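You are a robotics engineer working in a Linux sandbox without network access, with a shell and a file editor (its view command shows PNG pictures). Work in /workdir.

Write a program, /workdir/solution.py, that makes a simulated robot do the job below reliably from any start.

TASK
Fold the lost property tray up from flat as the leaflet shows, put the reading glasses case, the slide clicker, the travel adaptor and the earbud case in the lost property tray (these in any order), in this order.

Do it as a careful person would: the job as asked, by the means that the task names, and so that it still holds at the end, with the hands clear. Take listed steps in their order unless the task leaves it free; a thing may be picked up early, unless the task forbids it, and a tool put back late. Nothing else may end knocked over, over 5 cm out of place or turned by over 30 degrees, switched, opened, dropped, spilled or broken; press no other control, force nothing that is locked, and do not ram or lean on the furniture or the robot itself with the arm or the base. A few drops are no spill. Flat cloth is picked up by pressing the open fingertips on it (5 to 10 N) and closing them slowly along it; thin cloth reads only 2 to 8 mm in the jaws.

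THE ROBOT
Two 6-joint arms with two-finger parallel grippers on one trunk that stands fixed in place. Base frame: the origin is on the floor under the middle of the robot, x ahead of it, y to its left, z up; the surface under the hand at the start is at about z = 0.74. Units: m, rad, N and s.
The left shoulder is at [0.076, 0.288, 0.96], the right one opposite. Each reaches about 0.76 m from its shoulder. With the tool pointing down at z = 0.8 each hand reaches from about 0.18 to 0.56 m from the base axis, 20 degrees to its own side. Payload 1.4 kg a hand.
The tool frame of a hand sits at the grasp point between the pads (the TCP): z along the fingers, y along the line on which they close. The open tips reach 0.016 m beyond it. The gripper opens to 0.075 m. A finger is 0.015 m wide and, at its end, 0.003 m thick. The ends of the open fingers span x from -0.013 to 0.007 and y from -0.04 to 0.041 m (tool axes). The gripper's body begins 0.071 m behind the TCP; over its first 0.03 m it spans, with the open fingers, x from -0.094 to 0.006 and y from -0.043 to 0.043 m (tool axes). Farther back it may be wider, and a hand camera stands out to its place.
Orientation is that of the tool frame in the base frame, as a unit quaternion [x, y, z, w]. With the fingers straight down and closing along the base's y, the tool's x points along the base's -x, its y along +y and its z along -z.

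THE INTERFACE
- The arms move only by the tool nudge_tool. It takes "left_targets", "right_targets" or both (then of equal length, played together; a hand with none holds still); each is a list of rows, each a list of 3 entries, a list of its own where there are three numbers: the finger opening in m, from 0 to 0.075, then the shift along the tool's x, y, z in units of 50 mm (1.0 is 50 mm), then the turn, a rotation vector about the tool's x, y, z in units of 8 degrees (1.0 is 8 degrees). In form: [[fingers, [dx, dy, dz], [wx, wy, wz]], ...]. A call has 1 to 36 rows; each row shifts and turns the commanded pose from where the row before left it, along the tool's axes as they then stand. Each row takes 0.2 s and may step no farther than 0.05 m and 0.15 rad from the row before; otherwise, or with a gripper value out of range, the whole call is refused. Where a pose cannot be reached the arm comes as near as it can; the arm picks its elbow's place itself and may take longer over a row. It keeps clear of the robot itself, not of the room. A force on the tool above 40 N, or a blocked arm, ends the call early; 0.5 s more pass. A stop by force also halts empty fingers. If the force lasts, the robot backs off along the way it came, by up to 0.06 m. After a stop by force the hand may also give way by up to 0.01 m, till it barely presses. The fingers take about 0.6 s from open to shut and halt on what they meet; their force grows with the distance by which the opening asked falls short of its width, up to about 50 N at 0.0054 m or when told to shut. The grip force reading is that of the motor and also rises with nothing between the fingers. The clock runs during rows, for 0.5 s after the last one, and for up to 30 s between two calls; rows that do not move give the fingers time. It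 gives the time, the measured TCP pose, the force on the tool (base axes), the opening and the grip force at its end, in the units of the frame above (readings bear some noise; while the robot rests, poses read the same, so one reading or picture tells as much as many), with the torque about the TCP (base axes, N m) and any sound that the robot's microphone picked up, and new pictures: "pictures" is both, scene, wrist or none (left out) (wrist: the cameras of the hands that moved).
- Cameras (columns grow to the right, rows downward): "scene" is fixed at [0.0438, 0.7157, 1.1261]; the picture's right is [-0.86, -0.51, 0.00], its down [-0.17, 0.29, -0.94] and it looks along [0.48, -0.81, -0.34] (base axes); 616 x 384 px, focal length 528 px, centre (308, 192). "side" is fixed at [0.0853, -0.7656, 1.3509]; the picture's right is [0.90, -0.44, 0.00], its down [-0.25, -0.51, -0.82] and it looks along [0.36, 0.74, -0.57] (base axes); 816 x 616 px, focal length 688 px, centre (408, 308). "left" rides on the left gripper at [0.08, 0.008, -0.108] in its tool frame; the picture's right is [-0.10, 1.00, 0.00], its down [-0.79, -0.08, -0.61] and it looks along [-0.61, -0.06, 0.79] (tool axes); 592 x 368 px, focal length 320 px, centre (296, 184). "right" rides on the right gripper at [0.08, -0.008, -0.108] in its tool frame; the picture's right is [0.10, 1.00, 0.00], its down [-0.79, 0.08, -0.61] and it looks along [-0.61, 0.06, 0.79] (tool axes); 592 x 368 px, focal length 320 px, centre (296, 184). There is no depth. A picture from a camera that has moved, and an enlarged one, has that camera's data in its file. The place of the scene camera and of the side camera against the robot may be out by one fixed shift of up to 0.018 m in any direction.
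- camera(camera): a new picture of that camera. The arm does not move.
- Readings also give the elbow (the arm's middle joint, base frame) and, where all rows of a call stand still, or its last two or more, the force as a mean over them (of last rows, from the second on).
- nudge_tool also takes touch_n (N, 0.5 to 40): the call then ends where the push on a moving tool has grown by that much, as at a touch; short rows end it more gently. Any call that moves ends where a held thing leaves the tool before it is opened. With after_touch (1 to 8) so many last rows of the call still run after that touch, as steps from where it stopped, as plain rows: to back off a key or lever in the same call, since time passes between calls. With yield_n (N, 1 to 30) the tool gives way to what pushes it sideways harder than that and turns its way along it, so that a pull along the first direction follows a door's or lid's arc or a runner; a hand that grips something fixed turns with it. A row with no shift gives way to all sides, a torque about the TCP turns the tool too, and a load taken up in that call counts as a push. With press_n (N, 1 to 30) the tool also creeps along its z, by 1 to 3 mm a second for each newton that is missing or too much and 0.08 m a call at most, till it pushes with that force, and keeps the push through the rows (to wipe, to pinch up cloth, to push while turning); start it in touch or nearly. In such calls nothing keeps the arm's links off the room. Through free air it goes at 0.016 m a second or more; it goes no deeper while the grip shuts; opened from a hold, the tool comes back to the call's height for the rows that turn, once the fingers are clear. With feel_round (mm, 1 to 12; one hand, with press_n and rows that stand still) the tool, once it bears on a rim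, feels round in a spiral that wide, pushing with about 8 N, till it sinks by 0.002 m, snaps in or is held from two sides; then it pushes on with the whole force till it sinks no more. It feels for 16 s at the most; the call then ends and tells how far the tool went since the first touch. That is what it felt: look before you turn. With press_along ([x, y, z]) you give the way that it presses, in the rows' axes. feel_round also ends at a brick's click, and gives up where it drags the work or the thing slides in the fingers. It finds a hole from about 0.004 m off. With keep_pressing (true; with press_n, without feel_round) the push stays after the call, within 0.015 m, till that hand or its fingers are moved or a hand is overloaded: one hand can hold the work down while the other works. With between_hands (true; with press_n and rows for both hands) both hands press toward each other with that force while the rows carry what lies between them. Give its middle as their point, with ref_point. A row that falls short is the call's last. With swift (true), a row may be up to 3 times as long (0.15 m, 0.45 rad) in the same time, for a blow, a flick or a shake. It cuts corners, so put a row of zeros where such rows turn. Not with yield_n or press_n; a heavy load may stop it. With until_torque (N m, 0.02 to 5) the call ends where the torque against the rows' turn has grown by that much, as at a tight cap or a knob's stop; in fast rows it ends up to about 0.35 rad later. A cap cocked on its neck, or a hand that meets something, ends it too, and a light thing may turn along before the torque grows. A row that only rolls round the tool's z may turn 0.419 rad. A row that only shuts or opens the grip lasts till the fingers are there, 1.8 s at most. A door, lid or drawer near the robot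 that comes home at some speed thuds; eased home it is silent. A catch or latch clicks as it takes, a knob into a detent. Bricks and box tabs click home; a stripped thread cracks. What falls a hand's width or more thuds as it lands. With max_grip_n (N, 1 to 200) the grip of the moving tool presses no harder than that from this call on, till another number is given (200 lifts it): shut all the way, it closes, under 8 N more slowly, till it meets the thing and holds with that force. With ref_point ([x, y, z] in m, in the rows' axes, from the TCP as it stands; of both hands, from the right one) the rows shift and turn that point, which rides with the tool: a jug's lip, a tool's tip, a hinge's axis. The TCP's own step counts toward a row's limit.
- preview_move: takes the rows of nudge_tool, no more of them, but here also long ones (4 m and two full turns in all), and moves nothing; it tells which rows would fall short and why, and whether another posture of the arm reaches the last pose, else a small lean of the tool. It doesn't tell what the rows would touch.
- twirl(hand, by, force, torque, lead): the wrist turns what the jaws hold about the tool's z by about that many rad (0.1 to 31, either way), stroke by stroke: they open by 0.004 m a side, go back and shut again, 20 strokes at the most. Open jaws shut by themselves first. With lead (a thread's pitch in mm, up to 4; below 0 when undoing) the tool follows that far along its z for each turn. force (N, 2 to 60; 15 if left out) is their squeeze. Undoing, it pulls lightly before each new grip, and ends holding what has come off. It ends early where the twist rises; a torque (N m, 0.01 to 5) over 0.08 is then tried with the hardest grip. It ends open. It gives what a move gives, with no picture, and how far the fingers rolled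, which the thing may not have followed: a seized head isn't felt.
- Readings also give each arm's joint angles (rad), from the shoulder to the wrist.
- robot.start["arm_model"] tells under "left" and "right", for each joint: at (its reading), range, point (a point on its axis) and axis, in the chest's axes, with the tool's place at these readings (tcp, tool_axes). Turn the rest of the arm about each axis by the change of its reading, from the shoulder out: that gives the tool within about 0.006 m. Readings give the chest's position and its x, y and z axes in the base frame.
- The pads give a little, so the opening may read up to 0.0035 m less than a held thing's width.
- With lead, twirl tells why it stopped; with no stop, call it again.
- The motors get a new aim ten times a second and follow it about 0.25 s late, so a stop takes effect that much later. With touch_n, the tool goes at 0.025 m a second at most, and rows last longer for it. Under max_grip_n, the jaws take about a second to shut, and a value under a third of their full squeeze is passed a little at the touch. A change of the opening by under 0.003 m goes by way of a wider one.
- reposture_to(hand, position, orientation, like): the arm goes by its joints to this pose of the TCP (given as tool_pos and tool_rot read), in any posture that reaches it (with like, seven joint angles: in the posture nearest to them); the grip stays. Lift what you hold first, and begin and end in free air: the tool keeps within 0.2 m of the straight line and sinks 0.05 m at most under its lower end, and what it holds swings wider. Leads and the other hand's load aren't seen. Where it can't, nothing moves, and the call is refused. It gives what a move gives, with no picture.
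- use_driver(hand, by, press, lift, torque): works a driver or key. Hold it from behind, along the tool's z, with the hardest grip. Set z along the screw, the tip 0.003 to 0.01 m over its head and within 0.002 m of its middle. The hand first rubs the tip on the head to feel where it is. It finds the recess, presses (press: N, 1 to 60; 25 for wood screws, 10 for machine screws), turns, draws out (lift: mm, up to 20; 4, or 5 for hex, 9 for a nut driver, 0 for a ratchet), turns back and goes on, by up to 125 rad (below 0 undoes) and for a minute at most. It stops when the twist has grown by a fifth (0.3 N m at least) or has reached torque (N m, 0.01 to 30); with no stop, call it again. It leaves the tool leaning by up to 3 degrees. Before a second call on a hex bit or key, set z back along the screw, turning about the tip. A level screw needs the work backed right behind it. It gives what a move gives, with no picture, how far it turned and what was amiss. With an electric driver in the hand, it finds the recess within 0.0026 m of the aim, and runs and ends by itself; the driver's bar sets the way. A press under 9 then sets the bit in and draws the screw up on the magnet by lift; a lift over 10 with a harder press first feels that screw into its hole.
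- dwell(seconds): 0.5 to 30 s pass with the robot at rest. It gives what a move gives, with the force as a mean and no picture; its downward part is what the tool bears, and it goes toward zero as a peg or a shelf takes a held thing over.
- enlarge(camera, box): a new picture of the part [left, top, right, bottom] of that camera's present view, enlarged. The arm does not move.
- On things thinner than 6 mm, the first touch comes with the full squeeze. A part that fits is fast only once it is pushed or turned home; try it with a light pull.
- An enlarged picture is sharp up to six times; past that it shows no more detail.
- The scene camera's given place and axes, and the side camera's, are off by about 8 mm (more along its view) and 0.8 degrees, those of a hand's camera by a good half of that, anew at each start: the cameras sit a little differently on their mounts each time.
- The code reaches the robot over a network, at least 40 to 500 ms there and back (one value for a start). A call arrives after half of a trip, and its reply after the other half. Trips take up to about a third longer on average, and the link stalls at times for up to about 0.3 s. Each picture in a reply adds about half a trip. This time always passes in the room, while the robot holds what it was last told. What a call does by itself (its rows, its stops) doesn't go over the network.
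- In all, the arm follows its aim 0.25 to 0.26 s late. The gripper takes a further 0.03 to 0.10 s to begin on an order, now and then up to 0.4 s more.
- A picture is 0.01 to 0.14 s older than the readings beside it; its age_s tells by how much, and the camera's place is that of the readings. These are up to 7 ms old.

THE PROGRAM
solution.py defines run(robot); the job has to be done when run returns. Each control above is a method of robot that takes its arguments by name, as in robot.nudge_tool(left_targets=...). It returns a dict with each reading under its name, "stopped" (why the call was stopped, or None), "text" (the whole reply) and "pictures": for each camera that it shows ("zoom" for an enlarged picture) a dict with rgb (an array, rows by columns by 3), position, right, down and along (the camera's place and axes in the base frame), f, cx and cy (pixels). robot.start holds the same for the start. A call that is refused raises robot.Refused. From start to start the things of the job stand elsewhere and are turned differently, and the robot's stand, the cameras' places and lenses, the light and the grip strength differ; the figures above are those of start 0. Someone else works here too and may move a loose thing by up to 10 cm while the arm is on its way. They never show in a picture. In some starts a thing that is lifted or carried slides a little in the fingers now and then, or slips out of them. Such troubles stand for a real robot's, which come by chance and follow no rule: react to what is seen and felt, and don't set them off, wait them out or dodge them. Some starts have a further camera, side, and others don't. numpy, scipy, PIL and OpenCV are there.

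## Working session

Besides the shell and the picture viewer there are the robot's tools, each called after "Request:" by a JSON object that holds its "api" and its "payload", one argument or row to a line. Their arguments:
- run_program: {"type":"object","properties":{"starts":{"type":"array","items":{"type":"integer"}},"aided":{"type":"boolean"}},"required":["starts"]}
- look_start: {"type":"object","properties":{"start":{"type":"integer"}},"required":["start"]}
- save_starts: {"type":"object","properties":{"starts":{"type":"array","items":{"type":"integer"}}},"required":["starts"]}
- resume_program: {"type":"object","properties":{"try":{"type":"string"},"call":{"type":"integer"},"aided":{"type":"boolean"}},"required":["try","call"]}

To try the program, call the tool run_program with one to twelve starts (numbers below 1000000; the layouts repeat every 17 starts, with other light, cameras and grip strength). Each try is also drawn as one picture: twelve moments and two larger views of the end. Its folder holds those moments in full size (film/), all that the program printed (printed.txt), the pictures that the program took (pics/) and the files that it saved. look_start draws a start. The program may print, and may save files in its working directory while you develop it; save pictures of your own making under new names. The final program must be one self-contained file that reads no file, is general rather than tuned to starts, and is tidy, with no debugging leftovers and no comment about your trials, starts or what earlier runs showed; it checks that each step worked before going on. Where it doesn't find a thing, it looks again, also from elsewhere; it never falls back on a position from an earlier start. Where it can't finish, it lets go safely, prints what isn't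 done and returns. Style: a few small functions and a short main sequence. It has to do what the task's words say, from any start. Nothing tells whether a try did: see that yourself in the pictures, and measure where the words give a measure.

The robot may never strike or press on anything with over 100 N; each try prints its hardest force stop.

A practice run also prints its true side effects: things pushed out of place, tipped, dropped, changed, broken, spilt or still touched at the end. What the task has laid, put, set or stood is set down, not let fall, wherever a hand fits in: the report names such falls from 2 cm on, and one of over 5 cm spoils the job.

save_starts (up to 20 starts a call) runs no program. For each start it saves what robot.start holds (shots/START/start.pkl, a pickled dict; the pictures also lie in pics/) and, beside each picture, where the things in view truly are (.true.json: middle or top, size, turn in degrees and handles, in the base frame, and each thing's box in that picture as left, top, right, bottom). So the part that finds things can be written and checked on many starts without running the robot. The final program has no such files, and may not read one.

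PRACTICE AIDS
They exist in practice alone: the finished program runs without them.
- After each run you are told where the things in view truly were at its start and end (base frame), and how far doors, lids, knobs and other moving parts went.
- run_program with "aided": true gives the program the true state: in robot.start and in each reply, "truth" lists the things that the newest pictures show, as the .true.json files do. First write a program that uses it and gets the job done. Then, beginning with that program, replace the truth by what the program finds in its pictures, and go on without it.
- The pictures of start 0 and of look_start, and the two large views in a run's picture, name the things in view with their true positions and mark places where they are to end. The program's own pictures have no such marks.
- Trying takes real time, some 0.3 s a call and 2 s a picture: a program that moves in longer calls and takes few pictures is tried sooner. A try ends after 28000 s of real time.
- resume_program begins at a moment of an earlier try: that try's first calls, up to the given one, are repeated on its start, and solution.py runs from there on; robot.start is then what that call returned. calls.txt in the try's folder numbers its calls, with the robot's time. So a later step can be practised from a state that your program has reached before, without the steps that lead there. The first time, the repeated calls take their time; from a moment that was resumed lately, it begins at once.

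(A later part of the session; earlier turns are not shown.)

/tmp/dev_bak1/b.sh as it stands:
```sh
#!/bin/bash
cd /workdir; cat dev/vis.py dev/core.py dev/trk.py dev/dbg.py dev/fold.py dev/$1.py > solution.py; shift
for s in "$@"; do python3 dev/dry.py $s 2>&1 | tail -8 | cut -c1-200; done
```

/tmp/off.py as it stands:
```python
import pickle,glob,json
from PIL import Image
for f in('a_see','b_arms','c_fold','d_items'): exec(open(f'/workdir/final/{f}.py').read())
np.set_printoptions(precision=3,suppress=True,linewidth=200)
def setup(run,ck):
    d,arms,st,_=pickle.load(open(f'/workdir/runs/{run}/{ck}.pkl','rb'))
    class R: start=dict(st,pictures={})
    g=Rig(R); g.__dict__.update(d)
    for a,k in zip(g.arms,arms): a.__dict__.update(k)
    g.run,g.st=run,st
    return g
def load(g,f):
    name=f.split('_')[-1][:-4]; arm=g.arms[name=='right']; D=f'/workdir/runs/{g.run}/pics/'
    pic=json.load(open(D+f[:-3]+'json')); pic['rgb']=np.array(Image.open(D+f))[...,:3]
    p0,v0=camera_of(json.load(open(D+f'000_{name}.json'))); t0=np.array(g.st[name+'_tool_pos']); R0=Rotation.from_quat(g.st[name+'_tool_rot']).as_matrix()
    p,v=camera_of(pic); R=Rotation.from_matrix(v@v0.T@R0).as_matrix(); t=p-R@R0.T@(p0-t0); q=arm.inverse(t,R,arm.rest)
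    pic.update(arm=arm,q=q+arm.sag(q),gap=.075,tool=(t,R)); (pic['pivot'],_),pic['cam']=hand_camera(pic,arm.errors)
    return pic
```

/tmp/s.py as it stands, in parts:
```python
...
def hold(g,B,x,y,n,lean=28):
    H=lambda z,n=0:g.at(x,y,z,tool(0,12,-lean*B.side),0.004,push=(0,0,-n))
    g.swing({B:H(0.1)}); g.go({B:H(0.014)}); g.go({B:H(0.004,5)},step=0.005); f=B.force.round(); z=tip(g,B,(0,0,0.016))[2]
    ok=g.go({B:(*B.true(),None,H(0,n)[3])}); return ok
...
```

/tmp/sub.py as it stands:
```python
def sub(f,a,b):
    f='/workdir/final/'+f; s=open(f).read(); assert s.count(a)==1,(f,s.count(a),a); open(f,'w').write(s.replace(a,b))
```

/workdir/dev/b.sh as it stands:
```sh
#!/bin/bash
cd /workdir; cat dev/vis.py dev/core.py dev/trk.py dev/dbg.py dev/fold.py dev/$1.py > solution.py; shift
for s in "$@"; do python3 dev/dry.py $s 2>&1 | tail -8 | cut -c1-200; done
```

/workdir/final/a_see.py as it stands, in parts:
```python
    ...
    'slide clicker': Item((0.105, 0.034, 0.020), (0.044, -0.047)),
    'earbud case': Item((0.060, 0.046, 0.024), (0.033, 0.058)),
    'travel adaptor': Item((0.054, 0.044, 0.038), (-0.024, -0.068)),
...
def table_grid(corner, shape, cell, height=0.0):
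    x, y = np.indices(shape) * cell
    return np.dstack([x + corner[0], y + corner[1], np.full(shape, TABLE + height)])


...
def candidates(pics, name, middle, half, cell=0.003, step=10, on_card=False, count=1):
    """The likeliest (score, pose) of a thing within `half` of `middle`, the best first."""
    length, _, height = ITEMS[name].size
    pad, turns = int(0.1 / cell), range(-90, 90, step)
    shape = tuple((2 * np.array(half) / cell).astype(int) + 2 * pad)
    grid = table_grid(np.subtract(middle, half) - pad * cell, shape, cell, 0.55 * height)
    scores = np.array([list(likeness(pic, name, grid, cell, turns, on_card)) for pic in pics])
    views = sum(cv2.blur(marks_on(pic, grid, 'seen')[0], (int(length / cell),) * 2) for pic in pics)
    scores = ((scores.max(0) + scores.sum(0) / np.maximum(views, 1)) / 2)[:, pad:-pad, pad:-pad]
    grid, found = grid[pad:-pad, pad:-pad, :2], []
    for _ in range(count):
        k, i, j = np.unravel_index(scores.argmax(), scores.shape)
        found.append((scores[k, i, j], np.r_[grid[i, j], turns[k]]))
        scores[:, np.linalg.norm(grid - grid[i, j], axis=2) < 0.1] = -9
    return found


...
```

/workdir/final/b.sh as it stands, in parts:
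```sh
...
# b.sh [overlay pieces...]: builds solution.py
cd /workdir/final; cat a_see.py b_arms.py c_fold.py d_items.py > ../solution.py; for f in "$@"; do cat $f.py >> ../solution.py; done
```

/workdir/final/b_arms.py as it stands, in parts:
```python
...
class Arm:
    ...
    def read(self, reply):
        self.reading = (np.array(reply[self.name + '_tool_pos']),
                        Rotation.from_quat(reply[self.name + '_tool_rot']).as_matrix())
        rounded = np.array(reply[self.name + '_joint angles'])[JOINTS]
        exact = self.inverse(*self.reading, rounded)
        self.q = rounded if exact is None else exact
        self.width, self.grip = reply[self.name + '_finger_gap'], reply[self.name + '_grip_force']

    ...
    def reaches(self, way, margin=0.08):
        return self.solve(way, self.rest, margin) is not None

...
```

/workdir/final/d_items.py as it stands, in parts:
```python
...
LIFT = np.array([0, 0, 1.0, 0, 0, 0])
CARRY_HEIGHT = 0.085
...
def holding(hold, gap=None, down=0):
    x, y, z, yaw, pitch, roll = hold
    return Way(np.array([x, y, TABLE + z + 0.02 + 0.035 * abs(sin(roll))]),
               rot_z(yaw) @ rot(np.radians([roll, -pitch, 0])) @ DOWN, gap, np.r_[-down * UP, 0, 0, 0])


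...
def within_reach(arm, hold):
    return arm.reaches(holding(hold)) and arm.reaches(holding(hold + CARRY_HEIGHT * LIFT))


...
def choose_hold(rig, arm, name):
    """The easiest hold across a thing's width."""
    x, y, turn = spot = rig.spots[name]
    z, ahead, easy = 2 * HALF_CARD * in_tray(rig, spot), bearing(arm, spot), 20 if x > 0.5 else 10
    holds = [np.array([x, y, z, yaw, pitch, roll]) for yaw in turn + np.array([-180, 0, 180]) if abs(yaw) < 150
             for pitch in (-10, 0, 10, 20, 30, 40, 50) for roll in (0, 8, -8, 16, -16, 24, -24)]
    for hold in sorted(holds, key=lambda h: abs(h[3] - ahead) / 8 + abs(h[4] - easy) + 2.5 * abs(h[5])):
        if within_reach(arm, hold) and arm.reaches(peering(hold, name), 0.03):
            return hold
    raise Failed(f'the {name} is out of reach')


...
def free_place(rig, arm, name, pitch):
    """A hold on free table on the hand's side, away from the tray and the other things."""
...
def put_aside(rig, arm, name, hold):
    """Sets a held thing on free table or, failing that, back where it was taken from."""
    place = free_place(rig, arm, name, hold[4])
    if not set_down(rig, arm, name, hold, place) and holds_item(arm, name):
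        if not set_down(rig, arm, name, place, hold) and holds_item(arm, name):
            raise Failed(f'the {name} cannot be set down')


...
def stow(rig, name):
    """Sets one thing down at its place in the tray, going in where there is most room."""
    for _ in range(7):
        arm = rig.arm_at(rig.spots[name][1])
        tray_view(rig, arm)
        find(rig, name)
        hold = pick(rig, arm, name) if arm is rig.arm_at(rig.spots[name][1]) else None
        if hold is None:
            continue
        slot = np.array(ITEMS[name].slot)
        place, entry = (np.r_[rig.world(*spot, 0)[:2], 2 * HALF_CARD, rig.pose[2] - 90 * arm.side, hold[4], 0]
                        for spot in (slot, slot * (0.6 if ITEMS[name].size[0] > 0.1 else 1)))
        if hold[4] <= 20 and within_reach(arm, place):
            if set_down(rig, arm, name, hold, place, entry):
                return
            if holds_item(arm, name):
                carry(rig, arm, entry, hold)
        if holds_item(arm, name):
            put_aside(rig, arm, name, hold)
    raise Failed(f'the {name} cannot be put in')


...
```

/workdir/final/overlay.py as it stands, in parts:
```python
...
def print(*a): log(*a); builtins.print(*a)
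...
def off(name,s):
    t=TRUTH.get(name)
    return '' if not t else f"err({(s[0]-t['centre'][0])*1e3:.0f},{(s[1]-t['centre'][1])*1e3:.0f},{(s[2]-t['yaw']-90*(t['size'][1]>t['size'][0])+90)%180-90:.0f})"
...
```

Request:
{"api": "resume_program", "payload": {
  "try": "105_start65",
  "call": 82
}}

```text
start 65: the program ran to its end; ended at 201 s after 21 calls; force stops 0; side effects: none; picture: runs/108_start65/film.png
truly, at the start (base frame, m): lost property tray middle [0.35, -0.085, 0.741], turned -92.0 degrees; reading glasses case middle [0.427, 0.281, 0.756], turned 42.0 degrees; lost property tray inside top [0.354, -0.085, 0.743], turned -92.0 degrees; slide clicker middle [0.255, -0.422, 0.75], turned -127.0 degrees; travel adaptor middle [0.33, -0.525, 0.759], turned -86.0 degrees; earbud case middle [0.221, 0.335, 0.752], turned 172.0 degrees; lost property tray right wall top middle [0.344, -0.265, 0.741], turned to 0.0 degrees (shut 90.0, open 0.0); lost property tray right outer wall middle [0.345, -0.235, 0.741], turned to 0.0 degrees (shut 90.0, open 0.0); lost property tray right front ear middle [0.243, -0.236, 0.741], turned to 0.0 degrees (shut 90.0, open 0.0); lost property tray right inner wall middle [0.343, -0.294, 0.741], turned to 0.0 degrees (shut 90.0, open 0.0); lost property tray left front ear middle [0.254, 0.073, 0.741], turned to 0.0 degrees (shut 90.0, open 0.0); lost property tray right back ear middle [0.446, -0.243, 0.741], turned to 0.0 degrees (shut 90.0, open 0.0); lost property tray left outer wall middle [0.356, 0.065, 0.741], turned to 0.0 degrees (shut 90.0, open 0.0); lost property tray left wall top middle [0.357, 0.095, 0.741], turned to 0.0 degrees (shut 90.0, open 0.0); lost property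 tray front wall middle [0.247, -0.081, 0.741], turned to 0.0 degrees (shut 90.0, open 0.0); lost property tray left inner wall middle [0.358, 0.124, 0.741], turned to 0.0 degrees (shut 90.0, open 0.0)
truly, at the end (base frame, m): lost property tray middle [0.391, -0.056, 0.742], turned -91.0 degrees; reading glasses case middle [0.38, 0.373, 0.756], turned 106.0 degrees; lost property tray inside top [0.395, -0.056, 0.743], turned -91.0 degrees; slide clicker middle [0.255, -0.422, 0.75], turned -127.0 degrees; travel adaptor middle [0.33, -0.525, 0.759], turned -86.0 degrees; earbud case middle [0.221, 0.335, 0.752], turned 172.0 degrees; lost property tray right inner wall middle [0.388, -0.266, 0.741], turned to 0.1 degrees (shut 90.0, open 0.0); lost property tray right wall top middle [0.389, -0.236, 0.742], turned to -0.1 degrees (shut 90.0, open 0.0); lost property tray right back ear middle [0.491, -0.212, 0.742], turned to -0.1 degrees (shut 90.0, open 0.0); lost property tray right outer wall middle [0.389, -0.206, 0.742], turned to -0.0 degrees (shut 90.0, open 0.0); lost property tray left inner wall middle [0.394, 0.153, 0.742], turned to 0.0 degrees (shut 90.0, open 0.0); lost property tray left wall top middle [0.394, 0.123, 0.742], turned to -0.0 degrees (shut 90.0, open 0.0); lost property tray right front ear middle [0.287, -0.209, 0.742], turned to 0.1 degrees (shut 90.0, open 0.0); lost property tray left back ear middle [0.495, 0.096, 0.742], turned to 0.3 degrees (shut 90.0, open 0.0); lost property tray left outer wall middle [0.393, 0.094, 0.742], turned to 0.0 degrees (shut 90.0, open 0.0); lost property tray left front ear middle [0.292, 0.099, 0.742], turned to 0.7 degrees (shut 90.0, open 0.0)
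truly, parts that move: lost property tray right wall top turns from 90 (shut) to 0 (open) degrees: 0 at the start, -0.1 to 0 on the way, -0.1 at the end; lost property tray right outer wall turns from 90 (shut) to 0 (open) degrees: 0 at the start, 0 to 0 on the way, -0 at the end; lost property tray right front ear turns from 90 (shut) to 0 (open) degrees: 0 at the start, 0 to 0.1 on the way, 0.1 at the end; lost property tray right inner wall turns from 90 (shut) to 0 (open) degrees: 0 at the start, 0 to 0.1 on the way, 0.1 at the end; lost property tray left front ear turns from 90 (shut) to 0 (open) degrees: 0 at the start, 0 to 0.7 on the way, 0.7 at the end; lost property tray right back ear turns from 90 (shut) to 0 (open) degrees: 0 at the start, -0.1 to 0 on the way, -0.1 at the end; lost property tray left outer wall turns from 90 (shut) to 0 (open) degrees: 0 at the start, 0 to 0 on the way, 0 at the end; lost property tray left wall top turns from 90 (shut) to 0 (open) degrees: 0 at the start, 0 to 0 on the way, -0 at the end
wiggle [-5.243  0.131 -4.064]
wiggle [-6.842  2.592 -4.992]
[('l', array([ 0., -0.,  2.]), array([0.3, 0.1, 0. ])), ('r', array([0., 0., 0.]), array([ 0.3,  0.2, -0. ]))]
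[('l', array([-1.,  3.,  2.]), array([-0.1,  0.2,  0. ])), ('r', array([-3., -2.,  4.]), array([0. , 0.2, 0. ]))]
[('l', array([ 1., -0., -2.]), array([ 0.3, -0. ,  0. ])), ('r', array([ 2., -2., -1.]), array([-0.4, -0.2, -0.2]))]
[('l', array([ 1., -0.,  2.]), array([-0.1, -0.3, -0.1])), ('r', array([-4., -0.,  1.]), array([-0.1,  0.2,  0.2]))]
change [(array([-0.2,  0. , -1.3]), array([ 0.03,  0.25, -0.04])), (array([-1.1,  0.1, -0.7]), array([-0.12,  0.27,  0.12]))]
[('l', array([ 2., -2., -0.]), array([-0.1, -0.1, -0.2])), ('r', array([ 1., -1., -1.]), array([ 0.4, -0.4,  0.2]))]
[('l', array([ 4.,  2., -1.]), array([ 0.2, -0.3,  0.1])), ('r', array([-0., -1.,  0.]), array([-0.1, -0.5, -0.1]))]
[('l', array([-1.,  0.,  1.]), array([-0.1, -0.5, -0.2])), ('r', array([-1., -0.,  2.]), array([ 0.2, -0.2,  0.3]))]
change [(array([0.9, 0.5, 0.8]), array([-0.09, -0.26,  0.02])), (array([ 1. , -0.4,  0. ]), array([ 0.04, -0.42,  0.06]))]
[('l', array([-2., -0., -1.]), array([-0.1,  0.2, -0.2])), ('r', array([ 3.,  1., -1.]), array([ 0.5, -0.2, -0.1]))]
[('l', array([0., 0., 0.]), array([0.3, 0.1, 0.4])), ('r', array([ 2., -1., -1.]), array([-0. , -0.1, -0.2]))]
[('l', array([ 0., -0.,  2.]), array([-0.3, -0.4,  0.1])), ('r', array([-1., -0.,  2.]), array([ 0.2,  0.3, -0.1]))]
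change [(array([-0.8,  0.5,  0.3]), array([ 0.08, -0.03, -0.03])), (array([0.3, 0.2, 0.1]), array([ 0.11,  0.1 , -0.  ]))]
```

```bash
cd /workdir/runs; for s in 51 52 67; do echo "== $s"; sed -n '/CKPT fold_ears/,$p' 105_start$s/log.txt | grep -vE "lower True|SOUND|^F=" | sed -E 's/\[ +/[/; s/ +/ /g' | grep -vE "^ (readin|slide|earbud|travel) (0\.[6-9]|1\.)" | cut -c1-84 | head -24; done; grep -h "None\|False\|failed" 105_*/log.txt | grep -c . ; grep -l "search failed" 105_*/log.txt; for d in 105_*; do sed -n '1,/CKPT clear_way/p' $d/log.txt | grep -E "None|False|miss|STOP" | sed "s/^/$d/"; done
```

```text
== 51
CKPT fold_ears 287 t=552 real=521
 STOP 325 the held thing left the tool; the commanded p squeeze_end:1298<lock_end:13
 STOP 326 the held thing left the tool; the commanded p press:883<squeeze_end:1298<l
seat True 2 call 347
 STOP 393 the held thing left the tool; the commanded p squeeze_end:1298<lock_end:13
seat True 2 call 412
CKPT fold_ends 416 t=752 real=689
 lower False [-4. 8. 10.]
pick readin None w75 g0.1 call 429
 lower False [-2. 6. 11.]
pick readin None w75 g0.1 call 441
 lower False [1. 7. 10.]
pick readin None w75 g0.0 call 453
 lower False [-3. 7. 10.]
pick readin None w75 g0.1 call 465
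pick readin [0.374 0.414 0. 18. 10. 0. ] w52 g24.4 call 477
down readin True [0.365 -0.009]
 slide 0.57 [0.686 -0.333 42. ] err(1,-4,0)
pick slide [0.686 -0.333 0. 42. 50. 0. ] w33 g24.2 call 497
 lower False [1. -4. 19.]
down slide False [0.515 -0.425]
down slide True [0.686 -0.333]
pick slide [0.681 -0.335 0. 42. 50. 0. ] w33 g24.5 call 522
 lower False [4. -2. 20.]
== 52
CKPT fold_ears 297 t=581 real=534
seat True 2 call 357
 STOP 399 the held thing left the tool; the commanded p roll_inner_wall:1289<lock_en
 STOP 403 the held thing left the tool; the commanded p squeeze_end:1298<lock_end:13
seat True 2 call 419
CKPT fold_ends 423 t=779 real=698
pick readin [0.376 0.38 0. 18. 10. 0. ] w51 g28.4 call 436
down readin True [0.359 -0.007]
pick slide None w11 g0.0 call 456
pick slide [0.497 -0.323 0. -14. 10. 0. ] w33 g26.5 call 466
down slide True [0.434 -0.085]
pick earbud [0.565 0.304 0. -46. 20. 0. ] w45 g23.8 call 485
down earbud True [0.425 0.016]
pick travel [0.397 -0.452 0. 30. 10. 0. ] w44 g27.0 call 504
down travel True [0.374 -0.11 ]
 miss 0.07 tray_view:1582<missing_items:1
missing []
CKPT fill_tray 516 t=954 real=826
The tray is folded and the four things are in it.
== 67
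CKPT fold_ears 255 t=564 real=517
seat True 2 call 317
 STOP 346 the force on the tool passed its limit at 40 raise_end:1272<fold_end:1355<
 STOP 362 the held thing left the tool; the commanded p squeeze_end:1298<lock_end:13
seat True 2 call 375
CKPT fold_ends 379 t=781 real=689
pick readin [0.376 0.425 0. 22. 10. 0. ] w52 g28.4 call 392
down readin True [0.362 0.073]
pick slide [0.568 -0.25 0. 18. 20. 0. ] w33 g28.6 call 413
down slide True [0.443 -0.003]
 earbud 0.43 [0.223 0.411 82. ] err(-19,19,0)
pick earbud [0.223 0.411 0. 82. 10. 0. ] w46 g27.6 call 432
down earbud True [0.427 0.097]
 miss 0.09 tray_view:1582<stow:1590<fill_
pick travel [0.303 -0.313 0. -34. 10. 0. ] w44 g28.2 call 453
down travel True [0.382 -0.025]
 earbud 0.48 [0.415 0.116 -90. ] err(-17,1,1)
 travel 0.12 [0.373 -0.028 -90. ] err(-10,5,2)
 miss 0.10 tray_view:1582<missing_items:1
missing []
CKPT fill_tray 464 t=958 real=819
The tray is folded and the four things are in it.
71
105_start53  STOP 40  ["row 4 (row 4: the arm would meet the robot's bod lower:1468<pick:1483<clear_way:1571
105_start53  lower False [-0. -1.  6.]
105_start53pick earbud None w75 g0.0 call 42
105_start53  STOP 51  ["row 4 (row 4: the arm would meet the robot's bod lower:1468<pick:1483<clear_way:1571
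105_start53  lower False [-0. -1. 13.]
105_start53pick earbud None w75 g0.0 call 53
```

```bash
cd /workdir/runs; sed -n '8,28p' 105_start53/log.txt | sed -E 's/ +/ /g' | cut -c1-70; echo; sed -n '/call 477/,$p' 105_start51/log.txt | sed -E 's/ +/ /g' | cut -c1-70 | sed -n '6,52p' | tr '\n' ';'; cat > /tmp/t2.py <<'EOF'
exec(open('/tmp/off.py').read())
g=setup('105_start51','fold_ends'); a=g.arms[0]
for p in (10,20,30,35,40,45,50):
    for yaw in (0,45,80):
        print(p,yaw,max([round(x,2) for x in np.arange(0.4,0.85,0.01) if within_reach(a,np.array([x,0.29,0,yaw,p,0]))],default=0),end=' | ')
    print()
EOF
python3 /tmp/t2.py
```

```text
 earbud 0.57 [ 0.256 0.24 50. ] err(12,7,1)
 STOP 40 ["row 4 (row 4: the arm would meet the robot's bod lower:1468
 lower False [-0. -1. 6.]
pick earbud None w75 g0.0 call 42
 earbud 0.94 [ 0.249 0.233 50. ] err(5,-0,1)
 earbud 0.49 [ 0.251 0.237 50. ] err(7,4,1)
 STOP 51 ["row 4 (row 4: the arm would meet the robot's bod lower:1468
 lower False [-0. -1. 13.]
pick earbud None w75 g0.0 call 53
 earbud 0.86 [ 0.25 0.236 50. ] err(6,3,1)
 earbud 0.51 [ 0.256 0.242 54. ] err(12,9,5)
 lower True [-0. -1. 1.]
pick earbud [ 0.256 0.242 0. 54. 10. 0. ] w46 g25.8 call 63
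 lower True [1. 0. 2.]
 lower True [1. 1. 2.]
 lower True [-2. -1. 0.]
down earbud True [0.315 0.475]
 earbud 1.17 [ 0.305 0.471 40. ] err(6,4,4)
CKPT clear_way 75 t=159 real=185
drag [0.4 0.025 0. ]
drag [0.4 0.031 0. ]

 slide 0.66 [ 0.678 -0.335 40. ] err(-7,-6,-2); slide 0.57 [ 0.686 -0.333 42. ] err(1,-4,0); lower True [ 1. -0. 1.];pick slide [ 0.686 -0.333 0. 42. 50. 0. ] w33 g24.2 call 497; lower True [ 1. -2. 4.]; lower True [ 1. -3. 5.]; lower False [ 1. -4. 19.];down slide False [ 0.515 -0.425]; lower True [ 1. -1. 2.]; lower True [-0. -1. -1.]; lower True [-5. -1. -4.];down slide True [ 0.686 -0.333]; slide 0.66 [ 0.673 -0.337 40. ] err(-8,-6,-2); slide 0.62 [ 0.681 -0.335 42. ] err(-0,-4,0); lower True [-0. 2. 0.];pick slide [ 0.681 -0.335 0. 42. 50. 0. ] w33 g24.5 call 522; lower True [ 4. -3. 7.]; lower True [ 3. -2. 6.]; lower False [ 4. -2. 20.];down slide False [ 0.515 -0.425]; lower True [-4. -1. -2.]; lower True [-4. -1. -3.]; lower True [-5. -3. -2.];down slide True [ 0.681 -0.335]; slide 0.66 [ 0.668 -0.339 40. ] err(-7,-5,-3); slide 0.79 [ 0.676 -0.339 46. ] err(1,-5,3); lower True [-2. -1. 4.];pick slide [ 0.676 -0.339 0. 46. 40. 0. ] w34 g29.0 call 549; lower True [ 0. -0. 4.]; lower True [ 1. -1. 4.]; lower True [-2. -1. 4.];down slide True [ 0.515 -0.425]; slide 0.84 [ 0.511 -0.429 -20. ] err(-3,-6,-3); slide 0.77 [ 0.511 -0.431 -18. ] err(-3,-8,-1); lower True [ 1. -2. 3.];pick slide [ 0.511 -0.431 0. -18. 20. 0. ] w33 g29.7 call 568; lower True [2. 1. 5.]; lower True [-1. 2. 2.]; lower True [-2. -1. 4.];down slide True [ 0.444 -0.077]; earbud 1.01 [0.404 0.317 0. ] err(3,1,-4); earbud 0.82 [ 0.412 0.317 14. ] err(11,1,10); lower True [3. 8. 8.];pick earbud [ 0.412 0.317 0. 14. 10. 0. ] w45 g24.4 call 588; lower True [-1. 4. 1.]; lower True [-1.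 5. -1.]; lower True [-2. 7. 8.];10 0 0.57 | 10 45 0.57 | 10 80 0.57 | 
20 0 0.62 | 20 45 0.6 | 20 80 0.58 | 
30 0 0.66 | 30 45 0.63 | 30 80 0.58 | 
35 0 0.68 | 35 45 0.65 | 35 80 0.58 | 
40 0 0.7 | 40 45 0.66 | 40 80 0.58 | 
45 0 0.72 | 45 45 0.68 | 45 80 0.58 | 
50 0 0.74 | 50 45 0.69 | 50 80 0.58 | 
```

```bash
cd /workdir/final; python3 - <<'EOF'
exec(open('/tmp/sub.py').read())
sub('d_items.py',"""    return arm.reaches(holding(hold)) and arm.reaches(holding(hold + CARRY_HEIGHT * LIFT))
""","""    \"\"\"Whether the hand gets to a hold and up from it, with its camera and body clear of the robot's stand.\"\"\"
    way = holding(hold)
    clear = (way.point + np.array([(0.08, 0, -0.108), (-0.085, 0, -0.085)]) @ way.axes.T)[:, 0].min() > 0.203
    return clear and arm.reaches(way) and arm.reaches(holding(hold + CARRY_HEIGHT * LIFT))
""")
sub('d_items.py',"for pitch in (-10, 0, 10, 20, 30, 40, 50) for roll","for pitch in (-30, -20, -10, 0, 10, 20, 30, 40, 45, 50) for roll")
sub('d_items.py',"free_place(rig, arm, name, hold[4])","free_place(rig, arm, name, min(hold[4], 40))")
sub('d_items.py',"if hold[4] <= 20 and within_reach","if -10 <= hold[4] <= 20 and within_reach")
sub('a_see.py',"""    grid = table_grid(np.subtract(middle, half) - pad * cell, shape, cell, 0.55 * height)
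""","""    level = 0.9 if name == 'earbud case' and not on_card else 0.55
    grid = table_grid(np.subtract(middle, half) - pad * cell, shape, cell, level * height)
""")
sub('a_see.py',"(0.033, 0.058)","(0.033, 0.055)")
EOF
(python3 dry.py 015 0 1 2 3 4 5 6 7 8 | cut -c1-200) & (python3 dry.py 015 9 10 11 12 13 14 15 16 | cut -c1-200; python3 dry.py 01234 15 | cut -c1-200); wait; awk 'length>120' a_see.py b_arms.py c_fold.py d_items.py
```

```text
9 102 (0.13, 'photo<survey') rea(55,10,0) sli(2,10,0) ear(92,10,0) tra(71,20,0)
10 145 (0.136, 'photo<survey') sli(-42,10,0)>0.48,-0.46 ear(51,10,0)>0.38,0.38 rea(79,30,-16)>0.52,0.42 rea(17,20,0) sli(-22,10,0) ear(17,10,0) tra(-68,10,0)
11 118 (0.198, 'photo<survey') rea(95,10,0) sli(-106,10,0) ear(58,-20,0)>0.38,0.38 ear(17,10,0) tra(-69,10,0)
12 117 (0.169, 'carry<set_down<stow<fill_tray') tra(-59,10,0)>0.49,-0.39 rea(38,20,0) sli(-103,10,0) ear(-34,10,0) tra(-10,10,0)
13 116 (0.166, 'carry<set_down<stow<fill_tray') tra(19,10,0)>0.33,-0.38 rea(18,20,0) sli(-13,10,0) ear(41,20,0) tra(-20,10,0)
14 131 (0.154, 'carry<set_down<stow<fill_tray') rea(-48,10,0)>0.38,0.38 rea(17,10,0) sli(-37,-10,0) ear(-8,-30,0)>0.34,0.36 ear(16,10,0) tra(4,10,0)
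15 117 (0.156, 'carry<set_down<stow<fill_tray') rea(26,30,0)>0.41,0.43 rea(20,10,0) sli(26,20,0) ear(50,10,0) tra(16,10,0)
16 116 (0.16, 'photo<survey') rea(99,10,0)>0.39,0.43 rea(23,10,0) sli(14,20,0) ear(82,10,0) tra(-39,10,0)
0 145 (0.148, 'photo<survey') rea(-31,20,0)>0.39,0.40 ear(-13,10,0)>0.45,0.31 rea(20,10,0) sli(42,50,0)>0.52,-0.42 sli(-16,20,0) ear(3,10,0) tra(41,10,0)
1 130 (0.154, 'carry<set_down<stow<fill_tray') rea(74,10,0)>0.38,0.38 sli(-1,10,0)>0.51,-0.40 rea(17,10,0) sli(-15,20,0) ear(-43,20,0) tra(29,10,0)
2 116 (0.164, 'photo<survey') ear(49,-10,0)>0.31,0.48 rea(36,10,0) sli(33,20,0) ear(38,10,0) tra(34,10,0)
3 116 (0.175, 'photo<survey') sli(24,10,0)>0.44,-0.44 rea(63,20,0) sli(-22,10,0) ear(-68,10,0) tra(-43,10,0)
4 116 (0.192, 'carry<set_down<stow<fill_tray') rea(36,10,0)>0.42,0.39 rea(16,10,0) sli(30,10,0) ear(23,0,0) tra(-12,10,0)
5 144 (0.168, 'carry<set_down<stow<fill_tray') NOVIEW survey sli(-58,20,0)>0.39,-0.42 ear(-16,10,0)>0.36,0.41 tra(81,10,0)>0.51,-0.37 rea(-23,10,0) sli(-23,10,0) ear(22,10,0) tra(-11,20,0)
6 102 (0.148, 'photo<survey') rea(20,20,0) sli(85,20,-8) ear(48,10,0) tra(3,10,0)
7 117 (0.151, 'photo<survey') rea(0,20,0) sli(47,10,0) ear(-16,-30,0)>0.34,0.36 ear(16,10,0) tra(-52,10,0)
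8 130 (0.157, 'carry<set_down<stow<fill_tray') sli(7,20,0)>0.40,-0.41 tra(-31,10,0)>0.33,-0.49 rea(57,10,0) sli(-21,10,0) ear(34,10,0) tra(-38,10,0)
15 418 (0.039, 'fold_ear<fold_ear_pair<fold_ea')
```

```bash
cd /workdir/final; ls -la; cat b.sh; wc -l *.py; ls /workdir/runs | tail -20
```

```text
total 124
drwxr-xr-x 2 agent agent  4096 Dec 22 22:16 .
drwxr-xr-x 8 agent agent  4096 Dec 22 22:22 ..
-rw-r--r-- 1 agent agent 21392 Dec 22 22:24 a_see.py
-rwxr-xr-x 1 agent agent   192 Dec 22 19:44 b.sh
-rw-r--r-- 1 agent agent 20998 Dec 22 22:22 b_arms.py
-rw-r--r-- 1 agent agent 22720 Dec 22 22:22 c_fold.py
-rw-r--r-- 1 agent agent 12474 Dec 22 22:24 d_items.py
-rw-r--r-- 1 agent agent  3632 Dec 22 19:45 dry.py
-rw-r--r-- 1 agent agent  4858 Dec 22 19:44 overlay.py
-rw-r--r-- 1 agent agent    10 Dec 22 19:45 verbose.py
-rw-r--r-- 1 agent agent   838 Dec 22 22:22 x_blk.py
-rw-r--r-- 1 agent agent  2676 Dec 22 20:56 x_lever.py
#!/bin/bash
# b.sh [overlay pieces...]: builds solution.py
cd /workdir/final; cat a_see.py b_arms.py c_fold.py d_items.py > ../solution.py; for f in "$@"; do cat $f.py >> ../solution.py; done
  457 a_see.py
  426 b_arms.py
  505 c_fold.py
  299 d_items.py
   51 dry.py
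   81 overlay.py
    1 verbose.py
   13 x_blk.py
   42 x_lever.py
 1875 total
104_start12
104_start15
104_start3
104_start4
104_start6
105_start51
105_start52
105_start53
105_start56
105_start59
105_start60
105_start61
105_start63
105_start64
105_start65
105_start66
105_start67
106_start65
107_start65
108_start65
```

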